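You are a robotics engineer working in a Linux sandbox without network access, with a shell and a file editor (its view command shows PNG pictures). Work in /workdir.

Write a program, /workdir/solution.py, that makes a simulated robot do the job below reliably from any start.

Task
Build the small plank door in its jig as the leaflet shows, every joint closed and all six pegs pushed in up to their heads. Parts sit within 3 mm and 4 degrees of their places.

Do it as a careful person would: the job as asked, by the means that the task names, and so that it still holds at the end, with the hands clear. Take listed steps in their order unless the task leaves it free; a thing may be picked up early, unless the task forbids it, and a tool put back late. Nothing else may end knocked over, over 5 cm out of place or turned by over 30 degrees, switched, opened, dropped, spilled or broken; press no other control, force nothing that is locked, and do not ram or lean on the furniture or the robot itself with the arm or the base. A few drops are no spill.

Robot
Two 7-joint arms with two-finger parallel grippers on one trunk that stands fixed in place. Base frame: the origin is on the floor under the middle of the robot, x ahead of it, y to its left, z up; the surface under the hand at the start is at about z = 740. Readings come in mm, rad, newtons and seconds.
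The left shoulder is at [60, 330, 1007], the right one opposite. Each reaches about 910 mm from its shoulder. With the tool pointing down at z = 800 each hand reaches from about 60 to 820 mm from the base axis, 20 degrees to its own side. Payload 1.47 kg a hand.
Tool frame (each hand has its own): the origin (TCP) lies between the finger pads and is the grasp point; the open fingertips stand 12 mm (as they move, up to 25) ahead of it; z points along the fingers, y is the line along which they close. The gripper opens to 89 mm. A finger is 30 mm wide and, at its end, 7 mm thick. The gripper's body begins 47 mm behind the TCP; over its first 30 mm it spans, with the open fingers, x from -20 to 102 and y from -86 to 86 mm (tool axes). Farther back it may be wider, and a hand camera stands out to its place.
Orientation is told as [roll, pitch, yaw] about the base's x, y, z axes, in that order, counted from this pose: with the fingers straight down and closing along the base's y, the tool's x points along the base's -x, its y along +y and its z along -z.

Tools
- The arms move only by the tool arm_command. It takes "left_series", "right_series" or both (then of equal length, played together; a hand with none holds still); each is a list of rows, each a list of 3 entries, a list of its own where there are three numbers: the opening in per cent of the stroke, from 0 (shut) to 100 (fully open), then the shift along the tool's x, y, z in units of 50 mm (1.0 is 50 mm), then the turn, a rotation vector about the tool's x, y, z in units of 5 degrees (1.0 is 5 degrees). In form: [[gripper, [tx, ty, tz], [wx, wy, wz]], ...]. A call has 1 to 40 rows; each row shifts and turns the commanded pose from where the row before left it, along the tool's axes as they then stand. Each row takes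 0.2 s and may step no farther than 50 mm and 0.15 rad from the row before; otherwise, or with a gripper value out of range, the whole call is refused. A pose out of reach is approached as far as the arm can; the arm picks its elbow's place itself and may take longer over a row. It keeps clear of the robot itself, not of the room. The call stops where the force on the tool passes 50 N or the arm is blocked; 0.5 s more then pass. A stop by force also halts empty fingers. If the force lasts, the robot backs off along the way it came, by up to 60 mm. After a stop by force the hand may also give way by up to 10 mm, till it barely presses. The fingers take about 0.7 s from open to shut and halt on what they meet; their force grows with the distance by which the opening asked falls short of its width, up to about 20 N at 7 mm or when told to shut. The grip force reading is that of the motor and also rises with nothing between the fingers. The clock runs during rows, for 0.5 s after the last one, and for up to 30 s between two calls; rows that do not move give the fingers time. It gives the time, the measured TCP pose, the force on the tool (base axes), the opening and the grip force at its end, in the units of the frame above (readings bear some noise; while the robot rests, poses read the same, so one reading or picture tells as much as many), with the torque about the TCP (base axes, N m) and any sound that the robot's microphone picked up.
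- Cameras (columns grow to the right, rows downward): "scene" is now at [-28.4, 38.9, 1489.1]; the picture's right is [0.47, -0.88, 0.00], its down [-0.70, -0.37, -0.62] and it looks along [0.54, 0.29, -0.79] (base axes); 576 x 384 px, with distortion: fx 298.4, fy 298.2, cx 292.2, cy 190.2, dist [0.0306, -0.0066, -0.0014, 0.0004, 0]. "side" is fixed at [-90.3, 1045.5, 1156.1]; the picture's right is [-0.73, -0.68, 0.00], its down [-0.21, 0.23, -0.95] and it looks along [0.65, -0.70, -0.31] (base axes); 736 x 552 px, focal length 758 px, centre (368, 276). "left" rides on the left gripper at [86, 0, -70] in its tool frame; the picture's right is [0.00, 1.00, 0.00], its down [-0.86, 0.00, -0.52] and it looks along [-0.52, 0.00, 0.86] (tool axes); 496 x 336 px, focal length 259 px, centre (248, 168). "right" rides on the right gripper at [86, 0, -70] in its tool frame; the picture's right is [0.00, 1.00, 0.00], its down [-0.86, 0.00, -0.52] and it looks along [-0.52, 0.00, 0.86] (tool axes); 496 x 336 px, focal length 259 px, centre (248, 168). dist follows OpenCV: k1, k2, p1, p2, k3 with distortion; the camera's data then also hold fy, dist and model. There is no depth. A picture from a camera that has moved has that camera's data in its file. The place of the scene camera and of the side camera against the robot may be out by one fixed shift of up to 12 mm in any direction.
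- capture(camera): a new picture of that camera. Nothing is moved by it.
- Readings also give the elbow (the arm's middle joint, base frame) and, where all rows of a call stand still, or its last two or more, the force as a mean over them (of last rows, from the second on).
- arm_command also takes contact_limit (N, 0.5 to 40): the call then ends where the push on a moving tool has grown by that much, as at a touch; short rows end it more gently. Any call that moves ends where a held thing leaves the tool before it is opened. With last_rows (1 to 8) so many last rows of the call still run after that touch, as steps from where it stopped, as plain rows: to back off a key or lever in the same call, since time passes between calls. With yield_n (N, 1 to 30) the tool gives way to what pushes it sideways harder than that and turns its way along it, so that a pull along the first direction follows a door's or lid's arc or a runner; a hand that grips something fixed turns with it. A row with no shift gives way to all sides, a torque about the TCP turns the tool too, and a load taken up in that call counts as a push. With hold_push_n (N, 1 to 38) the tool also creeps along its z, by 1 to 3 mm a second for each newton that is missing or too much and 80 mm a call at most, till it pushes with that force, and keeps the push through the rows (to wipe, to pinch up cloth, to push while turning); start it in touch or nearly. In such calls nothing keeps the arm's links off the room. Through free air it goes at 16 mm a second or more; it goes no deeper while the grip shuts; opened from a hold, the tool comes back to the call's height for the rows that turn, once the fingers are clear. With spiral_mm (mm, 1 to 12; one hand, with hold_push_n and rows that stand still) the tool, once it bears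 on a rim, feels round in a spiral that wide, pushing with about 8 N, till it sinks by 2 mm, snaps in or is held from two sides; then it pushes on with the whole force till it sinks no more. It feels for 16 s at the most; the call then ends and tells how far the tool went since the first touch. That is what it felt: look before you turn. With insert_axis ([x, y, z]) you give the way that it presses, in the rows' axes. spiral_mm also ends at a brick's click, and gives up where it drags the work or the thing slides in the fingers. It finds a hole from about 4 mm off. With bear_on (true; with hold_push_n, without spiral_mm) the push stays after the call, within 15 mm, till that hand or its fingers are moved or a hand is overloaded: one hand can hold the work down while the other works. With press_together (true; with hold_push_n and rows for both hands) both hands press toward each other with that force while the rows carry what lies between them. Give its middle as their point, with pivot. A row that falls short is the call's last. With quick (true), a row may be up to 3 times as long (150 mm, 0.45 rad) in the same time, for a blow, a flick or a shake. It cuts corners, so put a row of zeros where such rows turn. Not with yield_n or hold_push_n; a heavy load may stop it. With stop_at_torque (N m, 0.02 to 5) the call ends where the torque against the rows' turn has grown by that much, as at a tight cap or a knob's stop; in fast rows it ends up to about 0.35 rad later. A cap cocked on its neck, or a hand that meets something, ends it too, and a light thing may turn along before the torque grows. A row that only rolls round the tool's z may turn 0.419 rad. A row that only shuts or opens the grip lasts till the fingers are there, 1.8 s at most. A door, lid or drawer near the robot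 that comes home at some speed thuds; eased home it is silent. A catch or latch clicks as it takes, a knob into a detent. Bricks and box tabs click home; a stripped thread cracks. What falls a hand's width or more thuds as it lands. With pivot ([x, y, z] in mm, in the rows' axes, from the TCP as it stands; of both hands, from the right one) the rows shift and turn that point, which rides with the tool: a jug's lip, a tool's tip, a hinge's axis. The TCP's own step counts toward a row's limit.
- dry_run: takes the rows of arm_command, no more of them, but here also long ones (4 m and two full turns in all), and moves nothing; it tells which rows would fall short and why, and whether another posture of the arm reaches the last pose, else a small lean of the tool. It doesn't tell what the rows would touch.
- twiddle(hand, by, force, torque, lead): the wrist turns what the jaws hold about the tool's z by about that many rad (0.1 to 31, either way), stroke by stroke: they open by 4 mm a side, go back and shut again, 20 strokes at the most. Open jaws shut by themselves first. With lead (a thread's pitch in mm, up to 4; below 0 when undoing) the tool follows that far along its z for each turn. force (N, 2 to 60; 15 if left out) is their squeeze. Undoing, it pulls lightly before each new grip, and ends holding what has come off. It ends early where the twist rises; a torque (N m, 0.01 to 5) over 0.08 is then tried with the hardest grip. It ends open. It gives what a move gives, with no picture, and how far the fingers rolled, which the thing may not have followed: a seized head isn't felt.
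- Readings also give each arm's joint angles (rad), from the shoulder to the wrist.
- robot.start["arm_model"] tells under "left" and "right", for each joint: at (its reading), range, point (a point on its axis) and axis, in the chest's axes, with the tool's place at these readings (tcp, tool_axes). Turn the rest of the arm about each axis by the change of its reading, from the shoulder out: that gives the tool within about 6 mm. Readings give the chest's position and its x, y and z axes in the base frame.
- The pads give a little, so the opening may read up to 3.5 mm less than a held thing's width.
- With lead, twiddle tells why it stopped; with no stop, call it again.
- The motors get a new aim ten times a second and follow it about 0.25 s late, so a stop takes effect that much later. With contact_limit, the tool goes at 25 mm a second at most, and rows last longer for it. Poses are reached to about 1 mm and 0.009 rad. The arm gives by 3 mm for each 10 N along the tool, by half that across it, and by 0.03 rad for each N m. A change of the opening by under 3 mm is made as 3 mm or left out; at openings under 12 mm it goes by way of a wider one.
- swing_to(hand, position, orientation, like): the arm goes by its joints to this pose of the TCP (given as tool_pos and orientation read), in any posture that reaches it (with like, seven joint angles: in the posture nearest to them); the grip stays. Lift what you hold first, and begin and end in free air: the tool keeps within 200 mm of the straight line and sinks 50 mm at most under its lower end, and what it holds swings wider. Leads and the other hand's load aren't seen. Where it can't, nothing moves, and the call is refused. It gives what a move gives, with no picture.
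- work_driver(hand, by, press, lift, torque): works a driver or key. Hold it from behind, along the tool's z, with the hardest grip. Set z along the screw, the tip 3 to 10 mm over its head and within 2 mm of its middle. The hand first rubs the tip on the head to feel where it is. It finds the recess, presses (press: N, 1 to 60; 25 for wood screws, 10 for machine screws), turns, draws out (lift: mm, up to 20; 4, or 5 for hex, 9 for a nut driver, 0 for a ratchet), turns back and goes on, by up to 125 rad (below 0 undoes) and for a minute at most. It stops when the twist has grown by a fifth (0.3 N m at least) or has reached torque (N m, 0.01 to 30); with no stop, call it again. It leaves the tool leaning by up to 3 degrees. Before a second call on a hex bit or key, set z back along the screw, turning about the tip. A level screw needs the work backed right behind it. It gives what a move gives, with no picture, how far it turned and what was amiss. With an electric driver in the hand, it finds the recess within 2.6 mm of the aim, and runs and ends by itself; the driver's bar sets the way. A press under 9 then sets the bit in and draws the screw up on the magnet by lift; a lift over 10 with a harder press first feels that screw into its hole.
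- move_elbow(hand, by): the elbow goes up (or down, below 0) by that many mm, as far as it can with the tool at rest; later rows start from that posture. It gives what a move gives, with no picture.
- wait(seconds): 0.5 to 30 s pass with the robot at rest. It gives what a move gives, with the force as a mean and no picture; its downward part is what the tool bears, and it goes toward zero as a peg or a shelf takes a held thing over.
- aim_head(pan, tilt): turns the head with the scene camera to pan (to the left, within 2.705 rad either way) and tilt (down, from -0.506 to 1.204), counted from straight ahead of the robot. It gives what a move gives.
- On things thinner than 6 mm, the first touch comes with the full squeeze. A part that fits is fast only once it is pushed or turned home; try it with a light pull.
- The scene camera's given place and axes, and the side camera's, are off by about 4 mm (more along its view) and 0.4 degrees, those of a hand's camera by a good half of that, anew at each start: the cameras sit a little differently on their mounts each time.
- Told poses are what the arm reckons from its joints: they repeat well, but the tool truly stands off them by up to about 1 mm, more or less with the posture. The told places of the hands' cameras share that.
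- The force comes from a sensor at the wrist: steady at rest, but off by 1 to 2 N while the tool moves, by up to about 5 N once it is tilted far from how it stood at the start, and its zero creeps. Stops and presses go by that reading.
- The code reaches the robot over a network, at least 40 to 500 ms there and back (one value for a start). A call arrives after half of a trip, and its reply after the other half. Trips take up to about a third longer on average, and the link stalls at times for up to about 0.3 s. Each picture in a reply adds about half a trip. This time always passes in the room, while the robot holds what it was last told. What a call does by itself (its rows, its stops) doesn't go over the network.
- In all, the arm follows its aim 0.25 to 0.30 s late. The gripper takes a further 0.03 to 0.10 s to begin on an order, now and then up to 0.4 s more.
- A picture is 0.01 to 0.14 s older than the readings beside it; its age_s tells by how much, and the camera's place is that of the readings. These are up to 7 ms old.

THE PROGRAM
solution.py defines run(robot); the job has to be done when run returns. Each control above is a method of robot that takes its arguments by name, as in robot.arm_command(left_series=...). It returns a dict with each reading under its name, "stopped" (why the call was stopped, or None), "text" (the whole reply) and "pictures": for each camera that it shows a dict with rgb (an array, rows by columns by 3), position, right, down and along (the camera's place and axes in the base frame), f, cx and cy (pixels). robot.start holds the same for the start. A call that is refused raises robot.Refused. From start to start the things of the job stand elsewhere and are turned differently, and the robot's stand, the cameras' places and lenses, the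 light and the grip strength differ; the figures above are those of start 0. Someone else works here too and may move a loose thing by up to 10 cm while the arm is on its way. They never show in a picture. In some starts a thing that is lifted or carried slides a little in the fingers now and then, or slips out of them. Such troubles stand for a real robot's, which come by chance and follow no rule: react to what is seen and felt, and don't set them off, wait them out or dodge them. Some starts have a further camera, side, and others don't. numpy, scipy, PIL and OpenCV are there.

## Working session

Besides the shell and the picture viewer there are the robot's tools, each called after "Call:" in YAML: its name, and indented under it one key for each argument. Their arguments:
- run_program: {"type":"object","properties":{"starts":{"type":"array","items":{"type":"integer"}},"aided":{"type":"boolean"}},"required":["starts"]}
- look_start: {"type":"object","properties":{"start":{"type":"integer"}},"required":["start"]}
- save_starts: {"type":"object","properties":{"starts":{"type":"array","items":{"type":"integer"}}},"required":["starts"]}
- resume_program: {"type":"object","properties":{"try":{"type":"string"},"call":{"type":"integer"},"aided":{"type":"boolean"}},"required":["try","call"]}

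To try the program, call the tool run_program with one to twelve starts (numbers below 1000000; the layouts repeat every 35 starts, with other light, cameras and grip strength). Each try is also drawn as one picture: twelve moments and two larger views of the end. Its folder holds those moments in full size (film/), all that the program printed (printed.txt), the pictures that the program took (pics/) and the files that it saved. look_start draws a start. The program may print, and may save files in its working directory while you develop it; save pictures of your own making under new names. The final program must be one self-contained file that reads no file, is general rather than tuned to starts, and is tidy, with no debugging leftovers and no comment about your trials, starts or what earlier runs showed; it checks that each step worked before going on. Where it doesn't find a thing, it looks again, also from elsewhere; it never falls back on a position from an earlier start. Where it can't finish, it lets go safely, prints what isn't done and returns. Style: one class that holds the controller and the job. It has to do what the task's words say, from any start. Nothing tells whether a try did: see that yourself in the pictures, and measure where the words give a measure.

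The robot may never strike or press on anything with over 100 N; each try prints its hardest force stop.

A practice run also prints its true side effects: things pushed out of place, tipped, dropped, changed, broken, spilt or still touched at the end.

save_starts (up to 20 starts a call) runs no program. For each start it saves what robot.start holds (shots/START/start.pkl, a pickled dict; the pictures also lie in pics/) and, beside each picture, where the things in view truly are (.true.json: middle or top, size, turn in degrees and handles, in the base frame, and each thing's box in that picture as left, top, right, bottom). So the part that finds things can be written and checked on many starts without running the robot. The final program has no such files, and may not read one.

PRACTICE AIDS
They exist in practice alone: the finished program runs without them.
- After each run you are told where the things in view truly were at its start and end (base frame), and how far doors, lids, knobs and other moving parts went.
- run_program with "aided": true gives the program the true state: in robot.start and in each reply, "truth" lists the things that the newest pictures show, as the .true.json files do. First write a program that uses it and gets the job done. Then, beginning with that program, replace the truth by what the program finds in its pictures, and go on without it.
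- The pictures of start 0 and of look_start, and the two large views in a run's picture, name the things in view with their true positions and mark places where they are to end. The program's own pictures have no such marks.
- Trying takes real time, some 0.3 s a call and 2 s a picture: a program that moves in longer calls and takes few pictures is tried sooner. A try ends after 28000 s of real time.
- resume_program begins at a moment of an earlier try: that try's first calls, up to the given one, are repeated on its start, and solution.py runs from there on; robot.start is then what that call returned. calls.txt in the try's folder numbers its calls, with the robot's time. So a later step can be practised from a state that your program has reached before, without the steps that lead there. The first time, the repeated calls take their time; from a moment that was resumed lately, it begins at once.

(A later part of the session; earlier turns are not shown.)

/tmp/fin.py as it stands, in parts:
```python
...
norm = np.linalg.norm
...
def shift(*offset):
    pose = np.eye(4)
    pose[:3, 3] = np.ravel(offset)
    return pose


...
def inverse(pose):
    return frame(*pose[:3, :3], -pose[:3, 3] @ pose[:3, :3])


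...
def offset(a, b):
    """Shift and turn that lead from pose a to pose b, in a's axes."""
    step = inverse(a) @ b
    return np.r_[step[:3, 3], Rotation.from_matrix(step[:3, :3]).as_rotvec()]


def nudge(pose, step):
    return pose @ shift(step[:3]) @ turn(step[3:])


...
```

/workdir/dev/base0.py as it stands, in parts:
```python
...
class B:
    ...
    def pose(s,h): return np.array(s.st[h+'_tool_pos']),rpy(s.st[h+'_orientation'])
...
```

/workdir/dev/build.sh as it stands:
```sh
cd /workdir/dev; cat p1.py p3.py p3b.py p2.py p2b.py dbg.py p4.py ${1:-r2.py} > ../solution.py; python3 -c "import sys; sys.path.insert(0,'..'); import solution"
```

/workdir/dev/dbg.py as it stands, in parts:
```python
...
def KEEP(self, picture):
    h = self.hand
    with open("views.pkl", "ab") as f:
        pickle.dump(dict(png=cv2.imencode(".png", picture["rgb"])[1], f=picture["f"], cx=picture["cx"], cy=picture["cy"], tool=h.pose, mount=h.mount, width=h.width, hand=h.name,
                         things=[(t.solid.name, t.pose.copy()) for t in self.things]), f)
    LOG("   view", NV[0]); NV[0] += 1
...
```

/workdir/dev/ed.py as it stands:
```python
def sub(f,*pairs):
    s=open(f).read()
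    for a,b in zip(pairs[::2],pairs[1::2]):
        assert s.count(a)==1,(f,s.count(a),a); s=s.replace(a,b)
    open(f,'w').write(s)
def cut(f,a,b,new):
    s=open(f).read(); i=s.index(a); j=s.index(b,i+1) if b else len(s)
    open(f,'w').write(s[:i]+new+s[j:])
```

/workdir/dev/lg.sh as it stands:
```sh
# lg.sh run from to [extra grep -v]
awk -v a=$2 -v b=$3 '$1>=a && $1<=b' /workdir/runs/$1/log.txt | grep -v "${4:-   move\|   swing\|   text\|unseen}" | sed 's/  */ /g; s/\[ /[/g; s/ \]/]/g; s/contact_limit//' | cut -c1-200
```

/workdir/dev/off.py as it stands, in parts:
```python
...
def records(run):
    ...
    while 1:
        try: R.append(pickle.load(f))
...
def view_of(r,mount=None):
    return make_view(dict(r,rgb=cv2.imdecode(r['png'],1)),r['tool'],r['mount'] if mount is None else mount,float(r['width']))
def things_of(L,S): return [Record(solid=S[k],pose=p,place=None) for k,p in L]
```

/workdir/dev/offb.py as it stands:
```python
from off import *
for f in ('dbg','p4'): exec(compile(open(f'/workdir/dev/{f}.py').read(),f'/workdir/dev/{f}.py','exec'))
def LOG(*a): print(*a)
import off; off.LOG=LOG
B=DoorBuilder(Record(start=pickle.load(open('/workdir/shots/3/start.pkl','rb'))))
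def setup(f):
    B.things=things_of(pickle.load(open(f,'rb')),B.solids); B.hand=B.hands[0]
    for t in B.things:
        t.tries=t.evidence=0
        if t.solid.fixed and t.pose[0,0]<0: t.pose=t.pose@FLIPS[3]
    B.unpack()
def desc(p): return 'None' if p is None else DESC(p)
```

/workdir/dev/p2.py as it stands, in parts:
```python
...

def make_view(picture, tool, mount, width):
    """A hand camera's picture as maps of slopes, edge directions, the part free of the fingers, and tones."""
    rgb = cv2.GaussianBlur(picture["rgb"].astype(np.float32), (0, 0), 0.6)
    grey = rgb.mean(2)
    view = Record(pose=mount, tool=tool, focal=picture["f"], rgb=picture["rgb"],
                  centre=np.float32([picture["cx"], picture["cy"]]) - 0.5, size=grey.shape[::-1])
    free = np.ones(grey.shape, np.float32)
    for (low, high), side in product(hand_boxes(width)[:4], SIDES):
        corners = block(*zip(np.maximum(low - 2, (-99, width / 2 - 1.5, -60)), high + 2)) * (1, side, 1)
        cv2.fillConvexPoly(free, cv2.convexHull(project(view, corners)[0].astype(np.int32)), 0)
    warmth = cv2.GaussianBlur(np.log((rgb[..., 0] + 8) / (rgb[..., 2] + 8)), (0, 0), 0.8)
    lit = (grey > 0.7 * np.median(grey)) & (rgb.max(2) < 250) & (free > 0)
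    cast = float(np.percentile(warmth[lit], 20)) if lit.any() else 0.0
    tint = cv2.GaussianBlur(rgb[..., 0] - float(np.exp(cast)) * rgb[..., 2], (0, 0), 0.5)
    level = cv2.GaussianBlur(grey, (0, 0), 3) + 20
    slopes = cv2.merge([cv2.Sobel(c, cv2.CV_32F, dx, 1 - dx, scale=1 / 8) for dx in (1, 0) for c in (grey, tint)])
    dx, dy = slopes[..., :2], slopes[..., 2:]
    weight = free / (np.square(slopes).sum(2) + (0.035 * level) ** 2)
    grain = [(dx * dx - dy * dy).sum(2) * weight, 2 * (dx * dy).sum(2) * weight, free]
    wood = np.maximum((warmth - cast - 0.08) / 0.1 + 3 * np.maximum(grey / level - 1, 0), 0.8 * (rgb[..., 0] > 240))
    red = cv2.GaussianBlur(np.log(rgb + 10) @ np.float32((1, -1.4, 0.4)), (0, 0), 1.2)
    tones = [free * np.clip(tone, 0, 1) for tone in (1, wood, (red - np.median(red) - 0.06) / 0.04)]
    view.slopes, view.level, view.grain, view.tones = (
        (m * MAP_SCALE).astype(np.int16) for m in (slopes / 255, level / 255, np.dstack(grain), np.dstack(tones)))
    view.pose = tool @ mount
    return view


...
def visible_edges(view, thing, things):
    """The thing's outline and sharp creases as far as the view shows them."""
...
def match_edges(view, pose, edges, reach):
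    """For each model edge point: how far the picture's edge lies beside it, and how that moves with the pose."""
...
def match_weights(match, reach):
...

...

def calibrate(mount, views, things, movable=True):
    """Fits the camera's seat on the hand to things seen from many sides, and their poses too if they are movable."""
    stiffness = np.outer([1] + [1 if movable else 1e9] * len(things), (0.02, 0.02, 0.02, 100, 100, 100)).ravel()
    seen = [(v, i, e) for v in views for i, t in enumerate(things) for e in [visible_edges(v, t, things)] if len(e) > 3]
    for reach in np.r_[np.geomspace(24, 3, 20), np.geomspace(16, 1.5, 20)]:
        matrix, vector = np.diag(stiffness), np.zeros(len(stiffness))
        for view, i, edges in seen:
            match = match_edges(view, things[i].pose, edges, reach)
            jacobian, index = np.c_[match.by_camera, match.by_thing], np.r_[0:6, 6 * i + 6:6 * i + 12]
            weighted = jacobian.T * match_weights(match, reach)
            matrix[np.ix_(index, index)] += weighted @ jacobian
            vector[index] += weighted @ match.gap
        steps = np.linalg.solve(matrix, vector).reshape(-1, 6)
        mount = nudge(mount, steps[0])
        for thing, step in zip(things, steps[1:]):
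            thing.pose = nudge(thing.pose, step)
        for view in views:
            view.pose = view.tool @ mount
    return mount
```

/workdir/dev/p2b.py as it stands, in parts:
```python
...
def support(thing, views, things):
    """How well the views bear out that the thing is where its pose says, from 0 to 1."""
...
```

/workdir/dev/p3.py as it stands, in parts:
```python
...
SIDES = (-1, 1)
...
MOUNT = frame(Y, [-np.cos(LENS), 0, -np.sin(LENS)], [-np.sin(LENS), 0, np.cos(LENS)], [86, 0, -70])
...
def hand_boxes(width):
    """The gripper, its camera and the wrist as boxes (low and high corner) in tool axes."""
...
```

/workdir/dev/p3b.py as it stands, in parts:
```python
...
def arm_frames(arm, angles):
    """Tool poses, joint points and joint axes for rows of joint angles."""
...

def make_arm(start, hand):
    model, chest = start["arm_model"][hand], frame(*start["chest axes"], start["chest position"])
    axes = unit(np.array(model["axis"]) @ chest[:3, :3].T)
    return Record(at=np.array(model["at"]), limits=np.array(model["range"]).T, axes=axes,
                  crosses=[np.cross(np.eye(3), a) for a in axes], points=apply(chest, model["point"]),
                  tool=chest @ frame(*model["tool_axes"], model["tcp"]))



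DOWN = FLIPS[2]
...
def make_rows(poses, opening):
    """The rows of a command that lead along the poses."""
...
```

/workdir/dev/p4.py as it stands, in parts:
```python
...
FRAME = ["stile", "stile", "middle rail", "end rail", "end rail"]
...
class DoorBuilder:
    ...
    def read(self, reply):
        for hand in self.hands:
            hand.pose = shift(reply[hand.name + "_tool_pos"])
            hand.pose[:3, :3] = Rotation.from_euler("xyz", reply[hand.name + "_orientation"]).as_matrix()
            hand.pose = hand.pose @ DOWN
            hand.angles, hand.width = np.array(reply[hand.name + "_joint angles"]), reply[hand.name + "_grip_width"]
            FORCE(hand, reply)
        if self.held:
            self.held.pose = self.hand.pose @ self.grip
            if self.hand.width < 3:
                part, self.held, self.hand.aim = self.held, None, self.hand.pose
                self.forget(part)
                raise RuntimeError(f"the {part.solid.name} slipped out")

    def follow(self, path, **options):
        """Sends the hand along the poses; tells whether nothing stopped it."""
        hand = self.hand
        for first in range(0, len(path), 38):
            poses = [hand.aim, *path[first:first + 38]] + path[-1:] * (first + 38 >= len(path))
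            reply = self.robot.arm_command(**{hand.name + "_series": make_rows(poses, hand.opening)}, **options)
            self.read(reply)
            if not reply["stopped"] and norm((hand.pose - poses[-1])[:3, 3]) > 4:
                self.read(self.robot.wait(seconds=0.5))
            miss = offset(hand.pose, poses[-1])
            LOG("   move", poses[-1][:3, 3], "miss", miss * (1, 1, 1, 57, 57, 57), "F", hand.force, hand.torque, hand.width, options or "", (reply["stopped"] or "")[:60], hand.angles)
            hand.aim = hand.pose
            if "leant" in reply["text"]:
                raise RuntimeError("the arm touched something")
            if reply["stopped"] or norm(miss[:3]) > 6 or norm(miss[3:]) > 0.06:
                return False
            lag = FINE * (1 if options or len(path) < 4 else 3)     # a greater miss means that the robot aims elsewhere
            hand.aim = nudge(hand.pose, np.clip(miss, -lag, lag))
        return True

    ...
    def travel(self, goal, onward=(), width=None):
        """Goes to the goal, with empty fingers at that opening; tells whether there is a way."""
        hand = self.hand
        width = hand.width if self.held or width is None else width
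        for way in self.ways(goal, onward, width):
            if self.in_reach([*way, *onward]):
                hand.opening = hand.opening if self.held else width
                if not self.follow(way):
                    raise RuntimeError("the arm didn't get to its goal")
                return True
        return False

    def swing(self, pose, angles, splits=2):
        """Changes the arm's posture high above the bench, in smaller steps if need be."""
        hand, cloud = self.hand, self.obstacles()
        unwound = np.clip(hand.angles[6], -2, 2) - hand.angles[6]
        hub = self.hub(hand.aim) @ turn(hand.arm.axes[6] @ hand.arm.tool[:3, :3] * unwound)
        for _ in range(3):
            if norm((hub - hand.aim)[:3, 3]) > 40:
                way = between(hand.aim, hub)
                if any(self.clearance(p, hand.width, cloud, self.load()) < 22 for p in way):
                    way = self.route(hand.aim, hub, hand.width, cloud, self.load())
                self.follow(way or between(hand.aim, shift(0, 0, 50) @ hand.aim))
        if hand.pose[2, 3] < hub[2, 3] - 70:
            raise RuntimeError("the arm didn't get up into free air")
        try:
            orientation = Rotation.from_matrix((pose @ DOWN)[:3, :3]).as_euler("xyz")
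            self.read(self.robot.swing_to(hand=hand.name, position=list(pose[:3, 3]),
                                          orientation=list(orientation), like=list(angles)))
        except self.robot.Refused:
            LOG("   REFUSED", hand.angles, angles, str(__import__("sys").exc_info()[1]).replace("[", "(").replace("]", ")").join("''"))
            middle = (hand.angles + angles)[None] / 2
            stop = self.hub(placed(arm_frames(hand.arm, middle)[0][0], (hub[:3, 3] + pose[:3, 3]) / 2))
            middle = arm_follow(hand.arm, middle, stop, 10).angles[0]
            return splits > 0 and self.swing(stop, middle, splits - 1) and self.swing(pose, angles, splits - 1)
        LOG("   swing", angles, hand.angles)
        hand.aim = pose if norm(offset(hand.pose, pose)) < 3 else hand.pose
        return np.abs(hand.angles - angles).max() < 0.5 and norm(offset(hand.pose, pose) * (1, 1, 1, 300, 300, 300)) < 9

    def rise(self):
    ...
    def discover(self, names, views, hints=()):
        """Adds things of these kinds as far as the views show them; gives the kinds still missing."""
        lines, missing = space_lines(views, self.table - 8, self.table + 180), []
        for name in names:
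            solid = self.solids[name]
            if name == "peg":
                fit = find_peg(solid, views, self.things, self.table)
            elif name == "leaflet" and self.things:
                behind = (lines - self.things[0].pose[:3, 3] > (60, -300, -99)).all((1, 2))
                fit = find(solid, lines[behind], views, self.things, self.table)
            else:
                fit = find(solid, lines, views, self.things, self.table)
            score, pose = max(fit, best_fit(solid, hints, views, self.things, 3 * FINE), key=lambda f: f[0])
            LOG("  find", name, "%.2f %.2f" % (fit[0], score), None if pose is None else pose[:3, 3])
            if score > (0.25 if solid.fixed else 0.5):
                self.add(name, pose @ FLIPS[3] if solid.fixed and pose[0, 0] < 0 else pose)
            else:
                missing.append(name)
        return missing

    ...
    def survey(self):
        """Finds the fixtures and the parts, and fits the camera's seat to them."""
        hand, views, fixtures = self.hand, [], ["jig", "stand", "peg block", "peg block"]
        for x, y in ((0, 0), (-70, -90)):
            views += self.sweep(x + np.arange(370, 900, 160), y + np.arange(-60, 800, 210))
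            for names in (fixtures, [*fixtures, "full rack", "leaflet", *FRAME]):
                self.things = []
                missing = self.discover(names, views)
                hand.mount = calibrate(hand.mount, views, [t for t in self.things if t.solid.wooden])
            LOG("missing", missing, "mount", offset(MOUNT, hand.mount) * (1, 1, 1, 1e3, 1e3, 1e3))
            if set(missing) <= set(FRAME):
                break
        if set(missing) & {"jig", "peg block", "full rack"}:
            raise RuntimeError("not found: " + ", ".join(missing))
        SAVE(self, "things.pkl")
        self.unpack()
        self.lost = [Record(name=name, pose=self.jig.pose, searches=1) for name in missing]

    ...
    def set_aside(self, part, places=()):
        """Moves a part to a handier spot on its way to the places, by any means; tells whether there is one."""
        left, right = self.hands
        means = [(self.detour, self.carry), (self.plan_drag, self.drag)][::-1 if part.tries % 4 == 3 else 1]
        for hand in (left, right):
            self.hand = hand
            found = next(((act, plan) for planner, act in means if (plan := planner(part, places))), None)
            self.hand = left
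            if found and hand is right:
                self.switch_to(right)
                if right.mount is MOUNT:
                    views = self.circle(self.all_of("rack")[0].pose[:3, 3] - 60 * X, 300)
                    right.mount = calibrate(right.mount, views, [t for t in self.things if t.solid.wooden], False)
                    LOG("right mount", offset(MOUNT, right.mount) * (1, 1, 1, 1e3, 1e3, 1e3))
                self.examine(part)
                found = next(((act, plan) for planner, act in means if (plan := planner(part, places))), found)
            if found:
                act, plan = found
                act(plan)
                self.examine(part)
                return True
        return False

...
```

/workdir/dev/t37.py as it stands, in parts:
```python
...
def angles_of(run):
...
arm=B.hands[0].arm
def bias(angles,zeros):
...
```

```bash
cd /workdir/dev; python3 - <<'E'
from ed import sub
s=open('p2.py').read()
i=s.index('def calibrate(')
s=s[:i]+'''def calibrate(hand, views, things, movable=True):
    """Fits the joints' zeros and the camera's seat to things seen from many sides, and their poses too if movable."""
    own = np.outer([1] + [1 if movable else 1e9] * len(things), (0.02, 0.02, 0.02, 100, 100, 100))
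    stiffness, zeros = np.r_[np.full(7, 5e5), own.ravel()], hand.arm.zeros
    seen = [(v, i, e) for v in views for i, t in enumerate(things) for e in [visible_edges(v, t, things)] if len(e) > 3]
    for view in views:
        _, (points,), (axes,) = arm_frames(hand.arm, view.angles[None])
        view.by_joint = np.c_[np.cross(axes, view.pose[:3, 3] - points) @ view.pose[:3, :3], axes @ view.pose[:3, :3]].T
    for reach in np.r_[np.geomspace(24, 3, 20), np.geomspace(16, 1.5, 20)]:
        matrix, vector = np.diag(stiffness), -stiffness * np.r_[zeros, np.zeros(own.size)]
        for view, i, edges in seen:
            match, index = match_edges(view, things[i].pose, edges, reach), np.r_[0:13, 6 * i + 13:6 * i + 19]
            jacobian = np.c_[match.by_camera @ view.by_joint, match.by_camera, match.by_thing]
            weighted = jacobian.T * match_weights(match, reach)
            matrix[np.ix_(index, index)] += weighted @ jacobian
            vector[index] += weighted @ match.gap
        joints, seat, steps = np.split(np.linalg.solve(matrix, vector), (7, 13))
        zeros, hand.mount = zeros + joints, nudge(hand.mount, seat)
        for thing, step in zip(things, steps.reshape(-1, 6)):
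            thing.pose = nudge(thing.pose, step)
        for view in views:
            view.pose = nudge(view.pose, view.by_joint @ joints + seat)
    hand.arm.zeros = zeros


'''
open('p2.py','w').write(s)
sub('p2.py','def make_view(picture, tool, mount, width):','def make_view(picture, hand):',
 'view = Record(pose=mount, tool=tool, focal','view = Record(pose=hand.mount, angles=hand.angles, focal',
 'product(hand_boxes(width)[:4], SIDES)','product(hand_boxes(hand.width)[:4], SIDES)',
 '(-99, width / 2 - 1.5, -60)','(-99, hand.width / 2 - 1.5, -60)',
 '    view.pose = tool @ mount\n','    view.pose = hand.pose @ hand.mount\n')
sub('p3b.py','''def make_arm(start, hand):''','''def arm_bias(arm, angles):
    """The motion from the tool's told pose to its true one, as the joints' zeros are a little off."""
    told, true = arm_frames(arm, np.array([angles, angles + arm.zeros]))[0]
    return true @ inverse(told)


def make_arm(start, hand):''',
 '''limits=np.array(model["range"]).T, axes=axes,''','''zeros=np.zeros(7), limits=np.array(model["range"]).T, axes=axes,''')
sub('p4.py','''            hand.pose = shift(reply[hand.name + "_tool_pos"])
            hand.pose[:3, :3] = Rotation.from_euler("xyz", reply[hand.name + "_orientation"]).as_matrix()
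            hand.pose = hand.pose @ DOWN
            hand.angles, hand.width = np.array(reply[hand.name + "_joint angles"]), reply[hand.name + "_grip_width"]
''','''            told = shift(reply[hand.name + "_tool_pos"])
            told[:3, :3] = Rotation.from_euler("xyz", reply[hand.name + "_orientation"]).as_matrix()
            hand.angles, hand.width = np.array(reply[hand.name + "_joint angles"]), reply[hand.name + "_grip_width"]
            hand.bias = arm_bias(hand.arm, hand.angles)
            hand.pose = hand.bias @ told @ DOWN
''',
'''            reply = self.robot.arm_command(**{hand.name + "_series": make_rows(poses, hand.opening)}, **options)
            self.read(reply)
            if not reply["stopped"] and norm((hand.pose - poses[-1])[:3, 3]) > 4:
                self.read(self.robot.wait(seconds=0.5))
            miss = offset(hand.pose, poses[-1])
''','''            told_goal = inverse(hand.bias) @ poses[-1]
            reply = self.robot.arm_command(**{hand.name + "_series": make_rows(poses, hand.opening)}, **options)
            self.read(reply)
            if not reply["stopped"] and norm(offset(hand.pose, hand.bias @ told_goal)) > 4:
                self.read(self.robot.wait(seconds=0.5))
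            miss = offset(hand.pose, hand.bias @ told_goal)
''',
'''                if not self.follow(way):
                    raise RuntimeError("the arm didn't get to its goal")''','''                if not self.follow(way) or onward and not self.follow([goal]):
                    raise RuntimeError("the arm didn't get to its goal")''',
'''        hand.aim = pose if norm(offset(hand.pose, pose)) < 3 else hand.pose
        return np.abs(hand.angles - angles).max() < 0.5 and norm(offset(hand.pose, pose) * (1, 1, 1, 300, 300, 300)) < 9
''','''        miss = offset(hand.pose, hand.bias @ pose)
        hand.aim = nudge(hand.pose, miss * (norm(miss) < 3))
        return np.abs(hand.angles - angles).max() < 0.5 and norm(miss * (1, 1, 1, 300, 300, 300)) < 9
''',
'''        hand = self.hand
        picture = self.robot.capture(camera=hand.name)["pictures"][hand.name]
        KEEP(self, picture)
        return make_view(picture, hand.pose, hand.mount, hand.width)''','''        picture = self.robot.capture(camera=self.hand.name)["pictures"][self.hand.name]
        KEEP(self, picture)
        return make_view(picture, self.hand)''',
'''hand.mount = calibrate(hand.mount, views, [t for t in self.things if t.solid.wooden])''','''calibrate(hand, views, [t for t in self.things if t.solid.wooden])''',
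'''offset(MOUNT, hand.mount) * (1, 1, 1, 1e3, 1e3, 1e3))''','''offset(MOUNT, hand.mount) * (1, 1, 1, 1e3, 1e3, 1e3), hand.arm.zeros * 1e3)''',
'''right.mount = calibrate(right.mount, views,''','''calibrate(right, views,''',
'''offset(MOUNT, right.mount) * (1, 1, 1, 1e3, 1e3, 1e3))''','''offset(MOUNT, right.mount) * (1, 1, 1, 1e3, 1e3, 1e3), right.arm.zeros * 1e3)''',
'''and fits the camera's seat to them."""''','''and calibrates the hand on them."""''')
sub('dbg.py','tool=h.pose, mount=h.mount,','tool=h.pose, angles=h.angles, mount=h.mount,')
sub('off.py',"r['tool'],r['mount'] if mount is None else mount,float(r['width']))","Record(pose=r['tool'],mount=r['mount'] if mount is None else mount,width=float(r['width']),angles=r.get('angles')))")
E
grep -n "\.tool\b" p2.py p2b.py p4.py p3.py p3b.py
cat > t38.py <<'E'
# t38 run gain... : the survey offline, with the run's errors exaggerated by gain
from t37 import *
import offb
def quiet(*a):
    if a[0]=='  find': print(a[1][:5],a[2][-4:],end=' ')
    else: print('\n ',*a)
offb.LOG=quiet; offb.SAVE=lambda *a:None
run=sys.argv[1]; R=records(run)[:21]; A=angles_of(run); hand=B.hand=B.hands[0]
dm,dq=np.zeros(6),np.zeros(7)
for gain in [1]+[float(a) for a in sys.argv[2:]]:
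    hand.mount=nudge(MOUNT,dm*(1-gain)); hand.arm.zeros=np.zeros(7)
    V=[view_of(dict(r,angles=a,tool=bias(a,dq*(1-gain))@r['tool']),hand.mount) for r,a in zip(R[:20],A)]
    it=iter([V,[]]); B.sweep=lambda *a:next(it); print('==',run,gain)
    try: B.survey(); print(B.jig.pose[:3,3],np.array([support(t,V,B.things) for t in B.things[:11]]))
    except RuntimeError as e: print('FAIL',e)
    if gain==1: dm,dq=offset(MOUNT,hand.mount),hand.arm.zeros
E
(timeout 570 python3 t38.py 021_start74 1.6 2.2 > /tmp/a.txt 2>&1 &) ; timeout 570 python3 t38.py 021_start68 1.6 2.2 > /tmp/b.txt 2>&1; sleep 8; cat /tmp/a.txt /tmp/b.txt
```

```text
p4.py:230:        hub = self.hub(hand.aim) @ turn(hand.arm.axes[6] @ hand.arm.tool[:3, :3] * unwound)
p4.py:495:            holds = np.tile(grip.tool, (len(grip.origins), 1, 1))
p3b.py:14:    return poses @ arm.tool, np.stack(points, 1), np.stack(axes, 1)
== 021_start74 1
jig 0.36 stand 0.44 peg b 0.38 peg b 0.36 jig 0.78 stand 0.80 peg b 0.64 peg b 0.63 full  0.71 leafl 0.53 stile 0.81 stile 0.80 middl 0.69 end r 0.78 end r 0.73 
  missing [] mount [ 0.3   0.74  2.15  4.94  6.58 -7.03] [-0.    5.11 -1.59 -2.69  2.39  1.08 -0.23]
[672.01 340.1  740.01] [0.78 0.8  0.69 0.71 0.63 0.56 0.82 0.81 0.69 0.78 0.73]
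== 021_start74 1.6
jig 0.31 stand 0.41 peg b 0.31 peg b 0.31 jig 0.78 stand 0.80 peg b 0.64 peg b 0.62 full  0.70 leafl 0.53 stile 0.81 stile 0.79 middl 0.69 end r 0.77 end r 0.73 
  missing [] mount [ 0.3   0.67  2.23  4.9   6.49 -6.9 ] [ 0.    8.07 -2.53 -4.25  3.9   1.6  -0.21]
[672.04 340.09 739.91] [0.78 0.8  0.69 0.71 0.63 0.54 0.81 0.81 0.69 0.78 0.73]
== 021_start74 2.2
jig 0.30 stand 0.34 peg b 0.27 peg b 0.27 jig 0.77 stand 0.79 peg b 0.63 peg b 0.60 full  0.69 leafl 0.53 stile 0.80 stile 0.78 middl 0.69 end r 0.77 end r 0.72 
  missing [] mount [ 0.33  0.67  2.24  5.06  6.33 -6.81] [ 0.   11.01 -3.35 -5.9   5.45  2.18 -0.24]
[672.04 340.05 739.92] [0.78 0.8  0.69 0.71 0.63 0.51 0.81 0.8  0.69 0.78 0.73]
== 021_start68 1
jig 0.32 stand 0.32 peg b 0.37 peg b 0.35 jig 0.72 stand 0.62 peg b 0.67 peg b 0.63 full  0.71 leafl 0.64 stile 0.80 stile 0.78 middl 0.68 end r 0.75 end r 0.67 
  missing [] mount [ 1.37  2.73 -1.2  -1.05  3.97 -6.76] [-0.    2.56  0.51 -1.12  0.64  0.16  0.09]
[572.35 288.55 738.12] [0.74 0.71 0.71 0.71 0.6  0.65 0.8  0.79 0.68 0.75 0.59]
== 021_start68 1.6
jig 0.31 stand 0.32 peg b 0.31 peg b 0.31 jig 0.72 stand 0.63 peg b 0.68 peg b 0.66 full  0.71 leafl 0.54 stile 0.79 stile 0.77 middl 0.67 end r 0.75 end r 0.67 
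  missing [] mount [ 1.32  2.68 -1.14 -1.12  4.12 -6.88] [-0.    3.67  0.77 -1.54  0.99  0.17  0.1 ]
[572.45 288.61 738.15] [0.74 0.7  0.71 0.7  0.6  0.56 0.79 0.78 0.67 0.75 0.58]
== 021_start68 2.2
jig 0.25 stand 0.28 peg b 0.29 peg b 0.29 jig 0.29 stand 0.26 peg b 0.34 peg b 0.26 full  0.24 leafl 0.34 stile 0.29 stile 0.29 middl 0.37 end r 0.41 end r 0.41 
  missing ['full rack', 'stile', 'stile', 'middle rail', 'end rail', 'end rail'] mount [ 1.21  2.28 -0.93 -1.77  4.13 -6.88] [-0.02  3.64  1.33 -1.38  1.26 -0.13  0.06]
jig 0.71 stand 0.61 peg b 0.68 peg b 0.65 jig 0.71 stand 0.61 peg b 0.68 peg b 0.66 full  0.71 leafl 0.54 stile 0.79 stile 0.76 middl 0.66 end r 0.74 end r 0.66 
  missing [] mount [ 1.4   2.64 -1.16 -1.27  3.77 -6.99] [-0.01  5.01  1.2  -2.09  1.42  0.17  0.07]
[572.46 288.49 738.08] [0.73 0.69 0.71 0.7  0.6  0.56 0.8  0.77 0.66 0.74 0.58]
```

```bash
cd /workdir/dev; python3 - <<'E'
from ed import sub
sub('p4.py','''            if set(missing) <= set(FRAME):
''','''            if set(missing) <= set(FRAME) and support(self.things[0], views, self.things) > 0.5:
''','(0.25 if solid.fixed else 0.5)','(0.2 if solid.fixed else 0.5)')
E
sh lg.sh 021_start70 1195 1345 'text every|view|unseen' | cut -c1-215 | tail -62
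```

```text
 1257 swing [-1.39 0.99 2.19 1.79 -0.7 1.8 -0.77] [-1.39 0.99 2.19 1.79 -0.7 1.81 -0.77]
 1257 text every row is in reach
 1259 move [424.09 324.46 833.58] miss [0.16 0.41 -0.16 0.21 -0.07 -0.09] F [0.1 -1.5 -0.3] [0.19 -0.02 0.02] 35.6 [-1.68 1.37 1.72 2.5 -1.23 1.37 -0.74]
 1260 view 147
 1260 track stile 81 [0.76] [425.23 320.25 761.73] [-0.08 -0.01 0.05 0.03 0.01 0.33]
 1261 move [424.09 324.46 833.58] miss [0.22 0.61 0.05 0.06 -0.07 0.08] F [0.2 -1.5 -0.4] [0.19 -0.01 0.02] 35.6 [-1.68 1.37 1.72 2.5 -1.23 1.37 -0.74]
 1263 move [424.99 324.48 773.53] miss [-0.44 0.3 0.3 0.06 -0.04 0.4] F [0. -1.5 -0.2] [0.19 -0.03 0.02] 35.6 {'': 8} [-1.66 1.4 1.54 2.51 -1.39 1.28 -0.72]
 1264 view 148
 1264 track stile 59 [0.62] [425.39 320.12 761.52] [-0.15 -0.14 0.21 -0.02 0.03 -0.09]
 1266 move [424.99 324.48 773.53] miss [-0.44 0.31 0.3 0.07 -0.05 -0.05] F [0.3 -1.5 -0.2] [0.21 -0.03 -0.01] 22.0 [-1.66 1.4 1.54 2.51 -1.39 1.28 -0.73]
 1269 text stopped in row 13 (left hand): the held thing left the tool; the commanded pose is now the measured one
 1269 SETBACK the stile slipped out
 1273 move [425.5 325. 951.] miss [1.02 1.03 0.46 -0. -0. -0.] F [0.2 -1.6 -0.5] [0.2 0.01 0.02] 0.0 {'': 15} [-1.66 1.29 2.02 2.35 -0.95 1.55 -0.76]
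 1273 CHECKPOINT 572 view 149
 1273 text every row is in reach
 1275 move [538.32 421.32 1021.31] miss [0.11 1.08 0.27 0.01 0.12 0.15] F [-1.3 -1.7 -0.9] [0.14 -0.15 0.06] 88.8 [-1.25 1.21 1.79 1.41 -0.68 1.91 -1.04]
 1276 view 149
 1277 text every row is in reach
 1278 move [479.92 488.74 1011.17] miss [0.34 0.66 0.79 0.14 0.08 0.11] F [-1.5 -1.9 -1.] [0.14 -0.19 0.08] 88.8 [-1.46 1.41 1.94 1.49 -0.72 2.02 -1.58]
 1279 view 150
 1279 text every row is in reach
 1280 move [375.61 470.21 1018.86] miss [0.67 0.88 0.05 0.03 0.18 0.14] F [-0.9 -1.6 -0.6] [0.15 -0.14 0.09] 88.8 [-1.87 1.62 2.15 2.05 -0.75 1.9 -1.57]
 1281 view 151
 1282 text every row is in reach
 1283 move [325.81 372.44 1033.3] miss [0.81 0.42 0.08 0.11 -0.19 0.01] F [-0.4 -1.5 -0.4] [0.18 -0.08 0.06] 88.8 [-1.92 1.6 2.36 2.42 -0.73 1.81 -1.42]
 1284 view 152
 1284 text every row is in reach
 1285 move [370.51 268.14 1041.16] miss [0.78 0.67 -0.13 -0.2 0.21 -0.08] F [0.4 -1.4 -0.1] [0.2 0.03 0.01] 88.8 [-1.58 1.15 2.3 2.27 -0.7 1.71 -1.21]
 1286 view 153
 1287 text every row is in reach
 1288 move [476.58 239.72 1037.3] miss [1.3 0.11 0.43 0.06 -0.11 -0.06] F [0.2 -1.1 -0.5] [0.13 0.02 -0.02] 88.8 [-1.09 0.85 1.82 1.73 -0.63 1.81 -1.3]
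 1289 view 154
 1289 text every row is in reach
 1291 move [560.89 308.23 1026.46] miss [1.07 0.23 0.64 -0.03 -0.03 -0.14] F [-0.6 -1.3 -0.9] [0.14 -0.06 -0.04] 88.8 [-0.79 0.97 1.49 1.17 -0.6 2.02 -1.46]
 1292 view 155
 1295 find stile 0.72 0.72 [401.49 320.67 750.46]
 1297 text every row is in reach
 1299 move [348.8 352.75 952.76] miss [0.9 -0.37 -0.19 0.04 0.15 0.08] F [0. -1.7 0.2] [0.23 -0.01 0.06] 88.8 [-2. 1.59 2.19 2.64 -0.96 1.61 -1.84]
 1300 view 156
 1300 text every row is in reach
 1303 move [446.25 322.69 957.16] miss [-0.39 0.74 0.1 -0. 0.03 0.1] F [0.3 -1.4 -0.4] [0.19 0.02 -0.01] 88.8 [-1.81 0.55 1.99 2.23 -0.47 1.29 0.35]
 1304 view 157
 1304 track peg unseen 27
 1304 track stile 491 [0.67 0.6] [401.19 320.68 751.06] [-0.6 0.02 -0.31 -0.02 -0.02 -0.09]
 1314 PLAN stile at [401. 321. 751.] -> [521. 340. 949.] cost 7.4 ease 0.04 w 40/54 pick [-0. 0. -89.] home [-0. -90. 90.] short 0 grip [-29. -99. 0.] n53
 1319 move [440.65 319.21 1129.08] miss [-0.6 -0.07 0.57 -0. -0.08 0.09] F [0.3 -1.6 -0.3] [0.22 0.02 -0.01] 88.8 [-1.8 0.51 2.17 1.77 -0.36 1.75 0.33]
 1322 swing [0.14 -0.26 -0.3 1.83 -0.07 1.57 1.44] [0.14 -0.25 -0.3 1.83 -0.08 1.57 1.45]
 1322 text every row is in reach
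 1324 move [399.32 420.68 841.] miss [-0.24 0.61 -0.01 0. 0.25 -0.01] F [0.8 -1.6 0.1] [0.23 0.09 0.03] 69.6 [0.1 -0.19 -0.37 2.63 -0.1 0.69 1.41]
 1324 view 158
 1325 track stile 88 [0.8] [401.23 320.62 751.1] [-0.04 -0.06 0.03 -0.05 0. 0.01]
 1325 move [399.32 420.68 841.] miss [-0.13 0.52 0.19 0.11 0.2 -0.01] F [0.7 -1.4 -0.1] [0.2 0.08 0.03] 53.6 [0.1 -0.19 -0.37 2.63 -0.1 0.69 1.41]
 1328 move [398.85 420.6 781.07] miss [-0.11 0.25 -0.47 0.12 0.21 -0.06] F [0.6 -1.2 0.] [0.17 0.07 0.02] 53.6 {'': 8} [0.12 0.01 -0.38 2.67 0.01 0.47 1.32]
 1329 view 159
 1329 track stile 55 [0.75] [401.39 320.52 751.03] [0.07 -0.11 0.16 0.01 0.01 -0.05]
 1330 move [398.85 420.6 781.07] miss [-0.2 0.15 -0.17 0.12 0.15 -0.17] F [0.2 -0.9 -0.1] [0.26 0.07 0.03] 40.0 [0.12 0. -0.38 2.67 0.01 0.47 1.32]
 1335 move [398.85 420.6 856.07] miss [0.11 -0.64 0.03 0.12 -0.02 -0.06] F [0.6 -1.3 -1.6] [0.34 0.07 0.02] 40.0 {'': 25} [0.08 -0.23 -0.35 2.62 -0.12 0.75 1.42]
 1336 view 160
 1336 track stile 45 [0.74] [401.91 319.97 825.88] [0.25 -0.46 0.07 -0.06 0.01 -0.2]
 1340 move [448.75 418.53 1249.08] miss [0.24 -0.35 -0.28 0.12 -0.02 -0.06] F [0.6 -1.4 -1.6] [0.34 0.06 0.02] 40.0 [0.11 -0.08 -0.3 1.28 -0.03 1.94 1.39]
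 1341 REFUSED [0.11 -0.08 -0.3 1.28 -0.03 1.94 1.39] [-0.48 -0.21 0.54 1.92 -2.8 0.17 1.34] 'it found no way there; nothing moved'
 1344 swing [-0.19 -0.31 0.16 2.14 -1.6 1.05 1.81] [-0.2 -0.3 0.16 2.14 -1.59 1.05 1.81]
```

```bash
cd /workdir/dev; sh lg.sh 021_start70 1345 1560 'text every|   view|unseen|move' | cut -c1-175 | grep -v view | awk 'NR<16 || /PLAN|SETBACK|find|inspect|probe/' | head -44; python3 sh2.py 3 1 021_start70:161 021_start70:163 021_start70:175
```

```text
 1347 move [529.95 634.56 1249.08] miss [-0.22 0.12 -0.09 0.1 0.06 -0.07] F [5.8 -2.6 -1.5] [-0.01 0.03 0.98] 40.4 [-0.31 -0.29 -0.06 2.12 -1.78 0.75 1.85]
 1350 swing [-0.48 -0.21 0.54 1.92 -2.8 0.17 1.34] [-0.4 -0.2 0.47 1.92 -2.76 0.18 1.29]
 1350 text every row is in reach
 1353 move [492.06 239.63 1018.23] miss [0.77 -0.73 0.16 0.1 0.17 0.06] F [3.2 -3.3 -1.6] [-0.17 0. 0.54] 40.4 [-0.1 -0.54 0.48 2.86 -2.69 0.78 1.49]
 1355 track stile 45 [0.16 0.33] [515.96 338.94 1018.39] [-5.94 2.07 -1. 1.61 -0.13 0.39]
 1357 move [498.68 241.54 995.96] miss [-0.32 -0.67 0.18 0.1 0.24 -0.07] F [3.1 -3.5 -1.4] [-0.18 0.02 0.57] 40.4 {'': 5} [-0.11 -0.43 0.51 2.87 -2.68 0.9 1.51]
 1359 track stile 36 [0.4 0.47] [522.98 343.79 994.44] [1.22 -3.87 -0.76 -0.99 -0.11 -6.03]
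 1359 track end rail unseen 59
 1359 track middle rail unseen 16
 1359 track end rail unseen 0
 1361 move [486.77 240.88 991.57] miss [-0.3 -0.67 0.25 -0. 0. -0.1] F [2.8 -3.4 -1.6] [-0.16 -0.02 0.52] 40.4 {'': 8} [-0.11 -0.47 0.45 2.93 -2.89 0.91 1.63]
 1364 text stopped in row 8 (left hand): the force on the tool changed by as much as was asked; the commanded pose now lies on the row's line, as far along as the tool got
 1364 move [486.77 240.88 980.38] miss [-0.51 8.81 -0.65 -0.23 -0.06 -0.67] F [2.4 -3.6 0.5] [0.02 -0.1 0.53] 40.0 {'': 5} stopped in row 8 (left hand): the force on the tool 
 1364 probe 39 [0. 0. 0.] False level 42.1
 1365 move [487.3 240.3 995.2] miss [0.51 -0.29 0.96 0.23 0. 0.91] F [2.6 -3.5 -1.6] [-0.17 0.02 0.52] 40.0 {'': 25} [-0.1 -0.49 0.44 2.93 -2.9 0.89 1.63]
 1370 probe 39 [-2. 0. 0.] False level 38.6
 1377 probe 39 [2. -0. 0.] False level 42.1
 1382 probe 39 [0. 2.5 0.] False level 42.2
 1387 probe 39 [-0. -2.5 0.] False level 42.1
 1394 probe 39 [-2.5 3. 0.] False level 37.2
 1400 probe 39 [2.5 -3. 0.] False level 42.3
 1406 probe 39 [2.5 3. 0.] False level 42.2
 1413 probe 39 [-2.5 -3. 0.] False level 37.3
 1419 probe 39 [-4.5 0. 0.] False level 40.3
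 1424 probe 39 [4.5 -0. 0.] False level 42.2
 1430 probe 39 [0. 6. 0.] False level 42.3
 1437 probe 39 [-0. -6. 0.] False level 42.1
 1438 SETBACK the stile doesn't enter its place
 1476 SETBACK the stile isn't where it was
 1498 find stile 0.74 0.74 [401.84 323.08 750.72]
 1512 PLAN stile at [402. 323. 751.] -> [521. 340. 949.] cost 7.8 ease 0.04 w 40/54 pick [0. 1. 92.] home [0. -90. -90.] short 0 grip [-28. -99. -0.] n53
 1542 probe 39 [0. 0. 0.] True level 32.9
```

View /workdir/view/a.png

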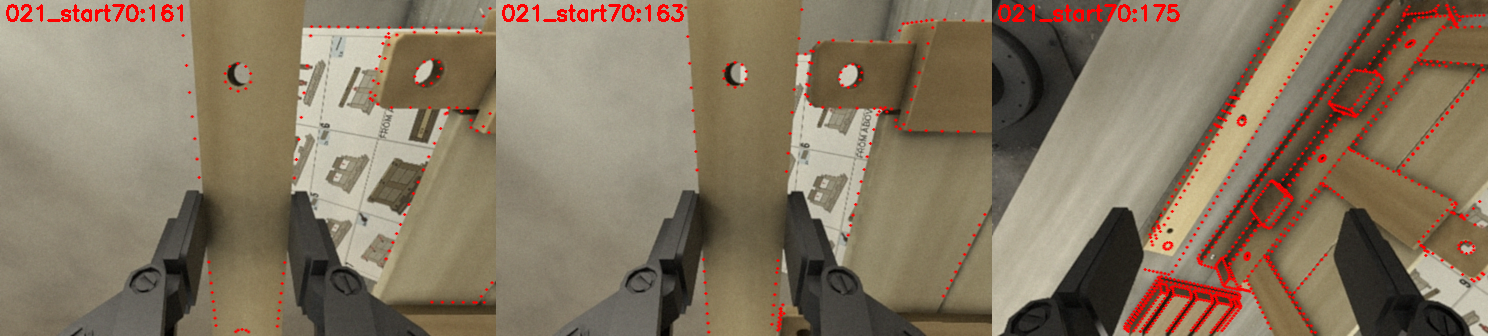

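```bash
cd /workdir; sh dev/build.sh; python3 -c "import ast;ast.parse(open('solution.py').read())"; python3 -m pyflakes solution.py 2>&1 | head; rm -rf runs/00*/pics runs/01[0-7]*/pics
```

```text
python3.13: No module named pyflakes
```

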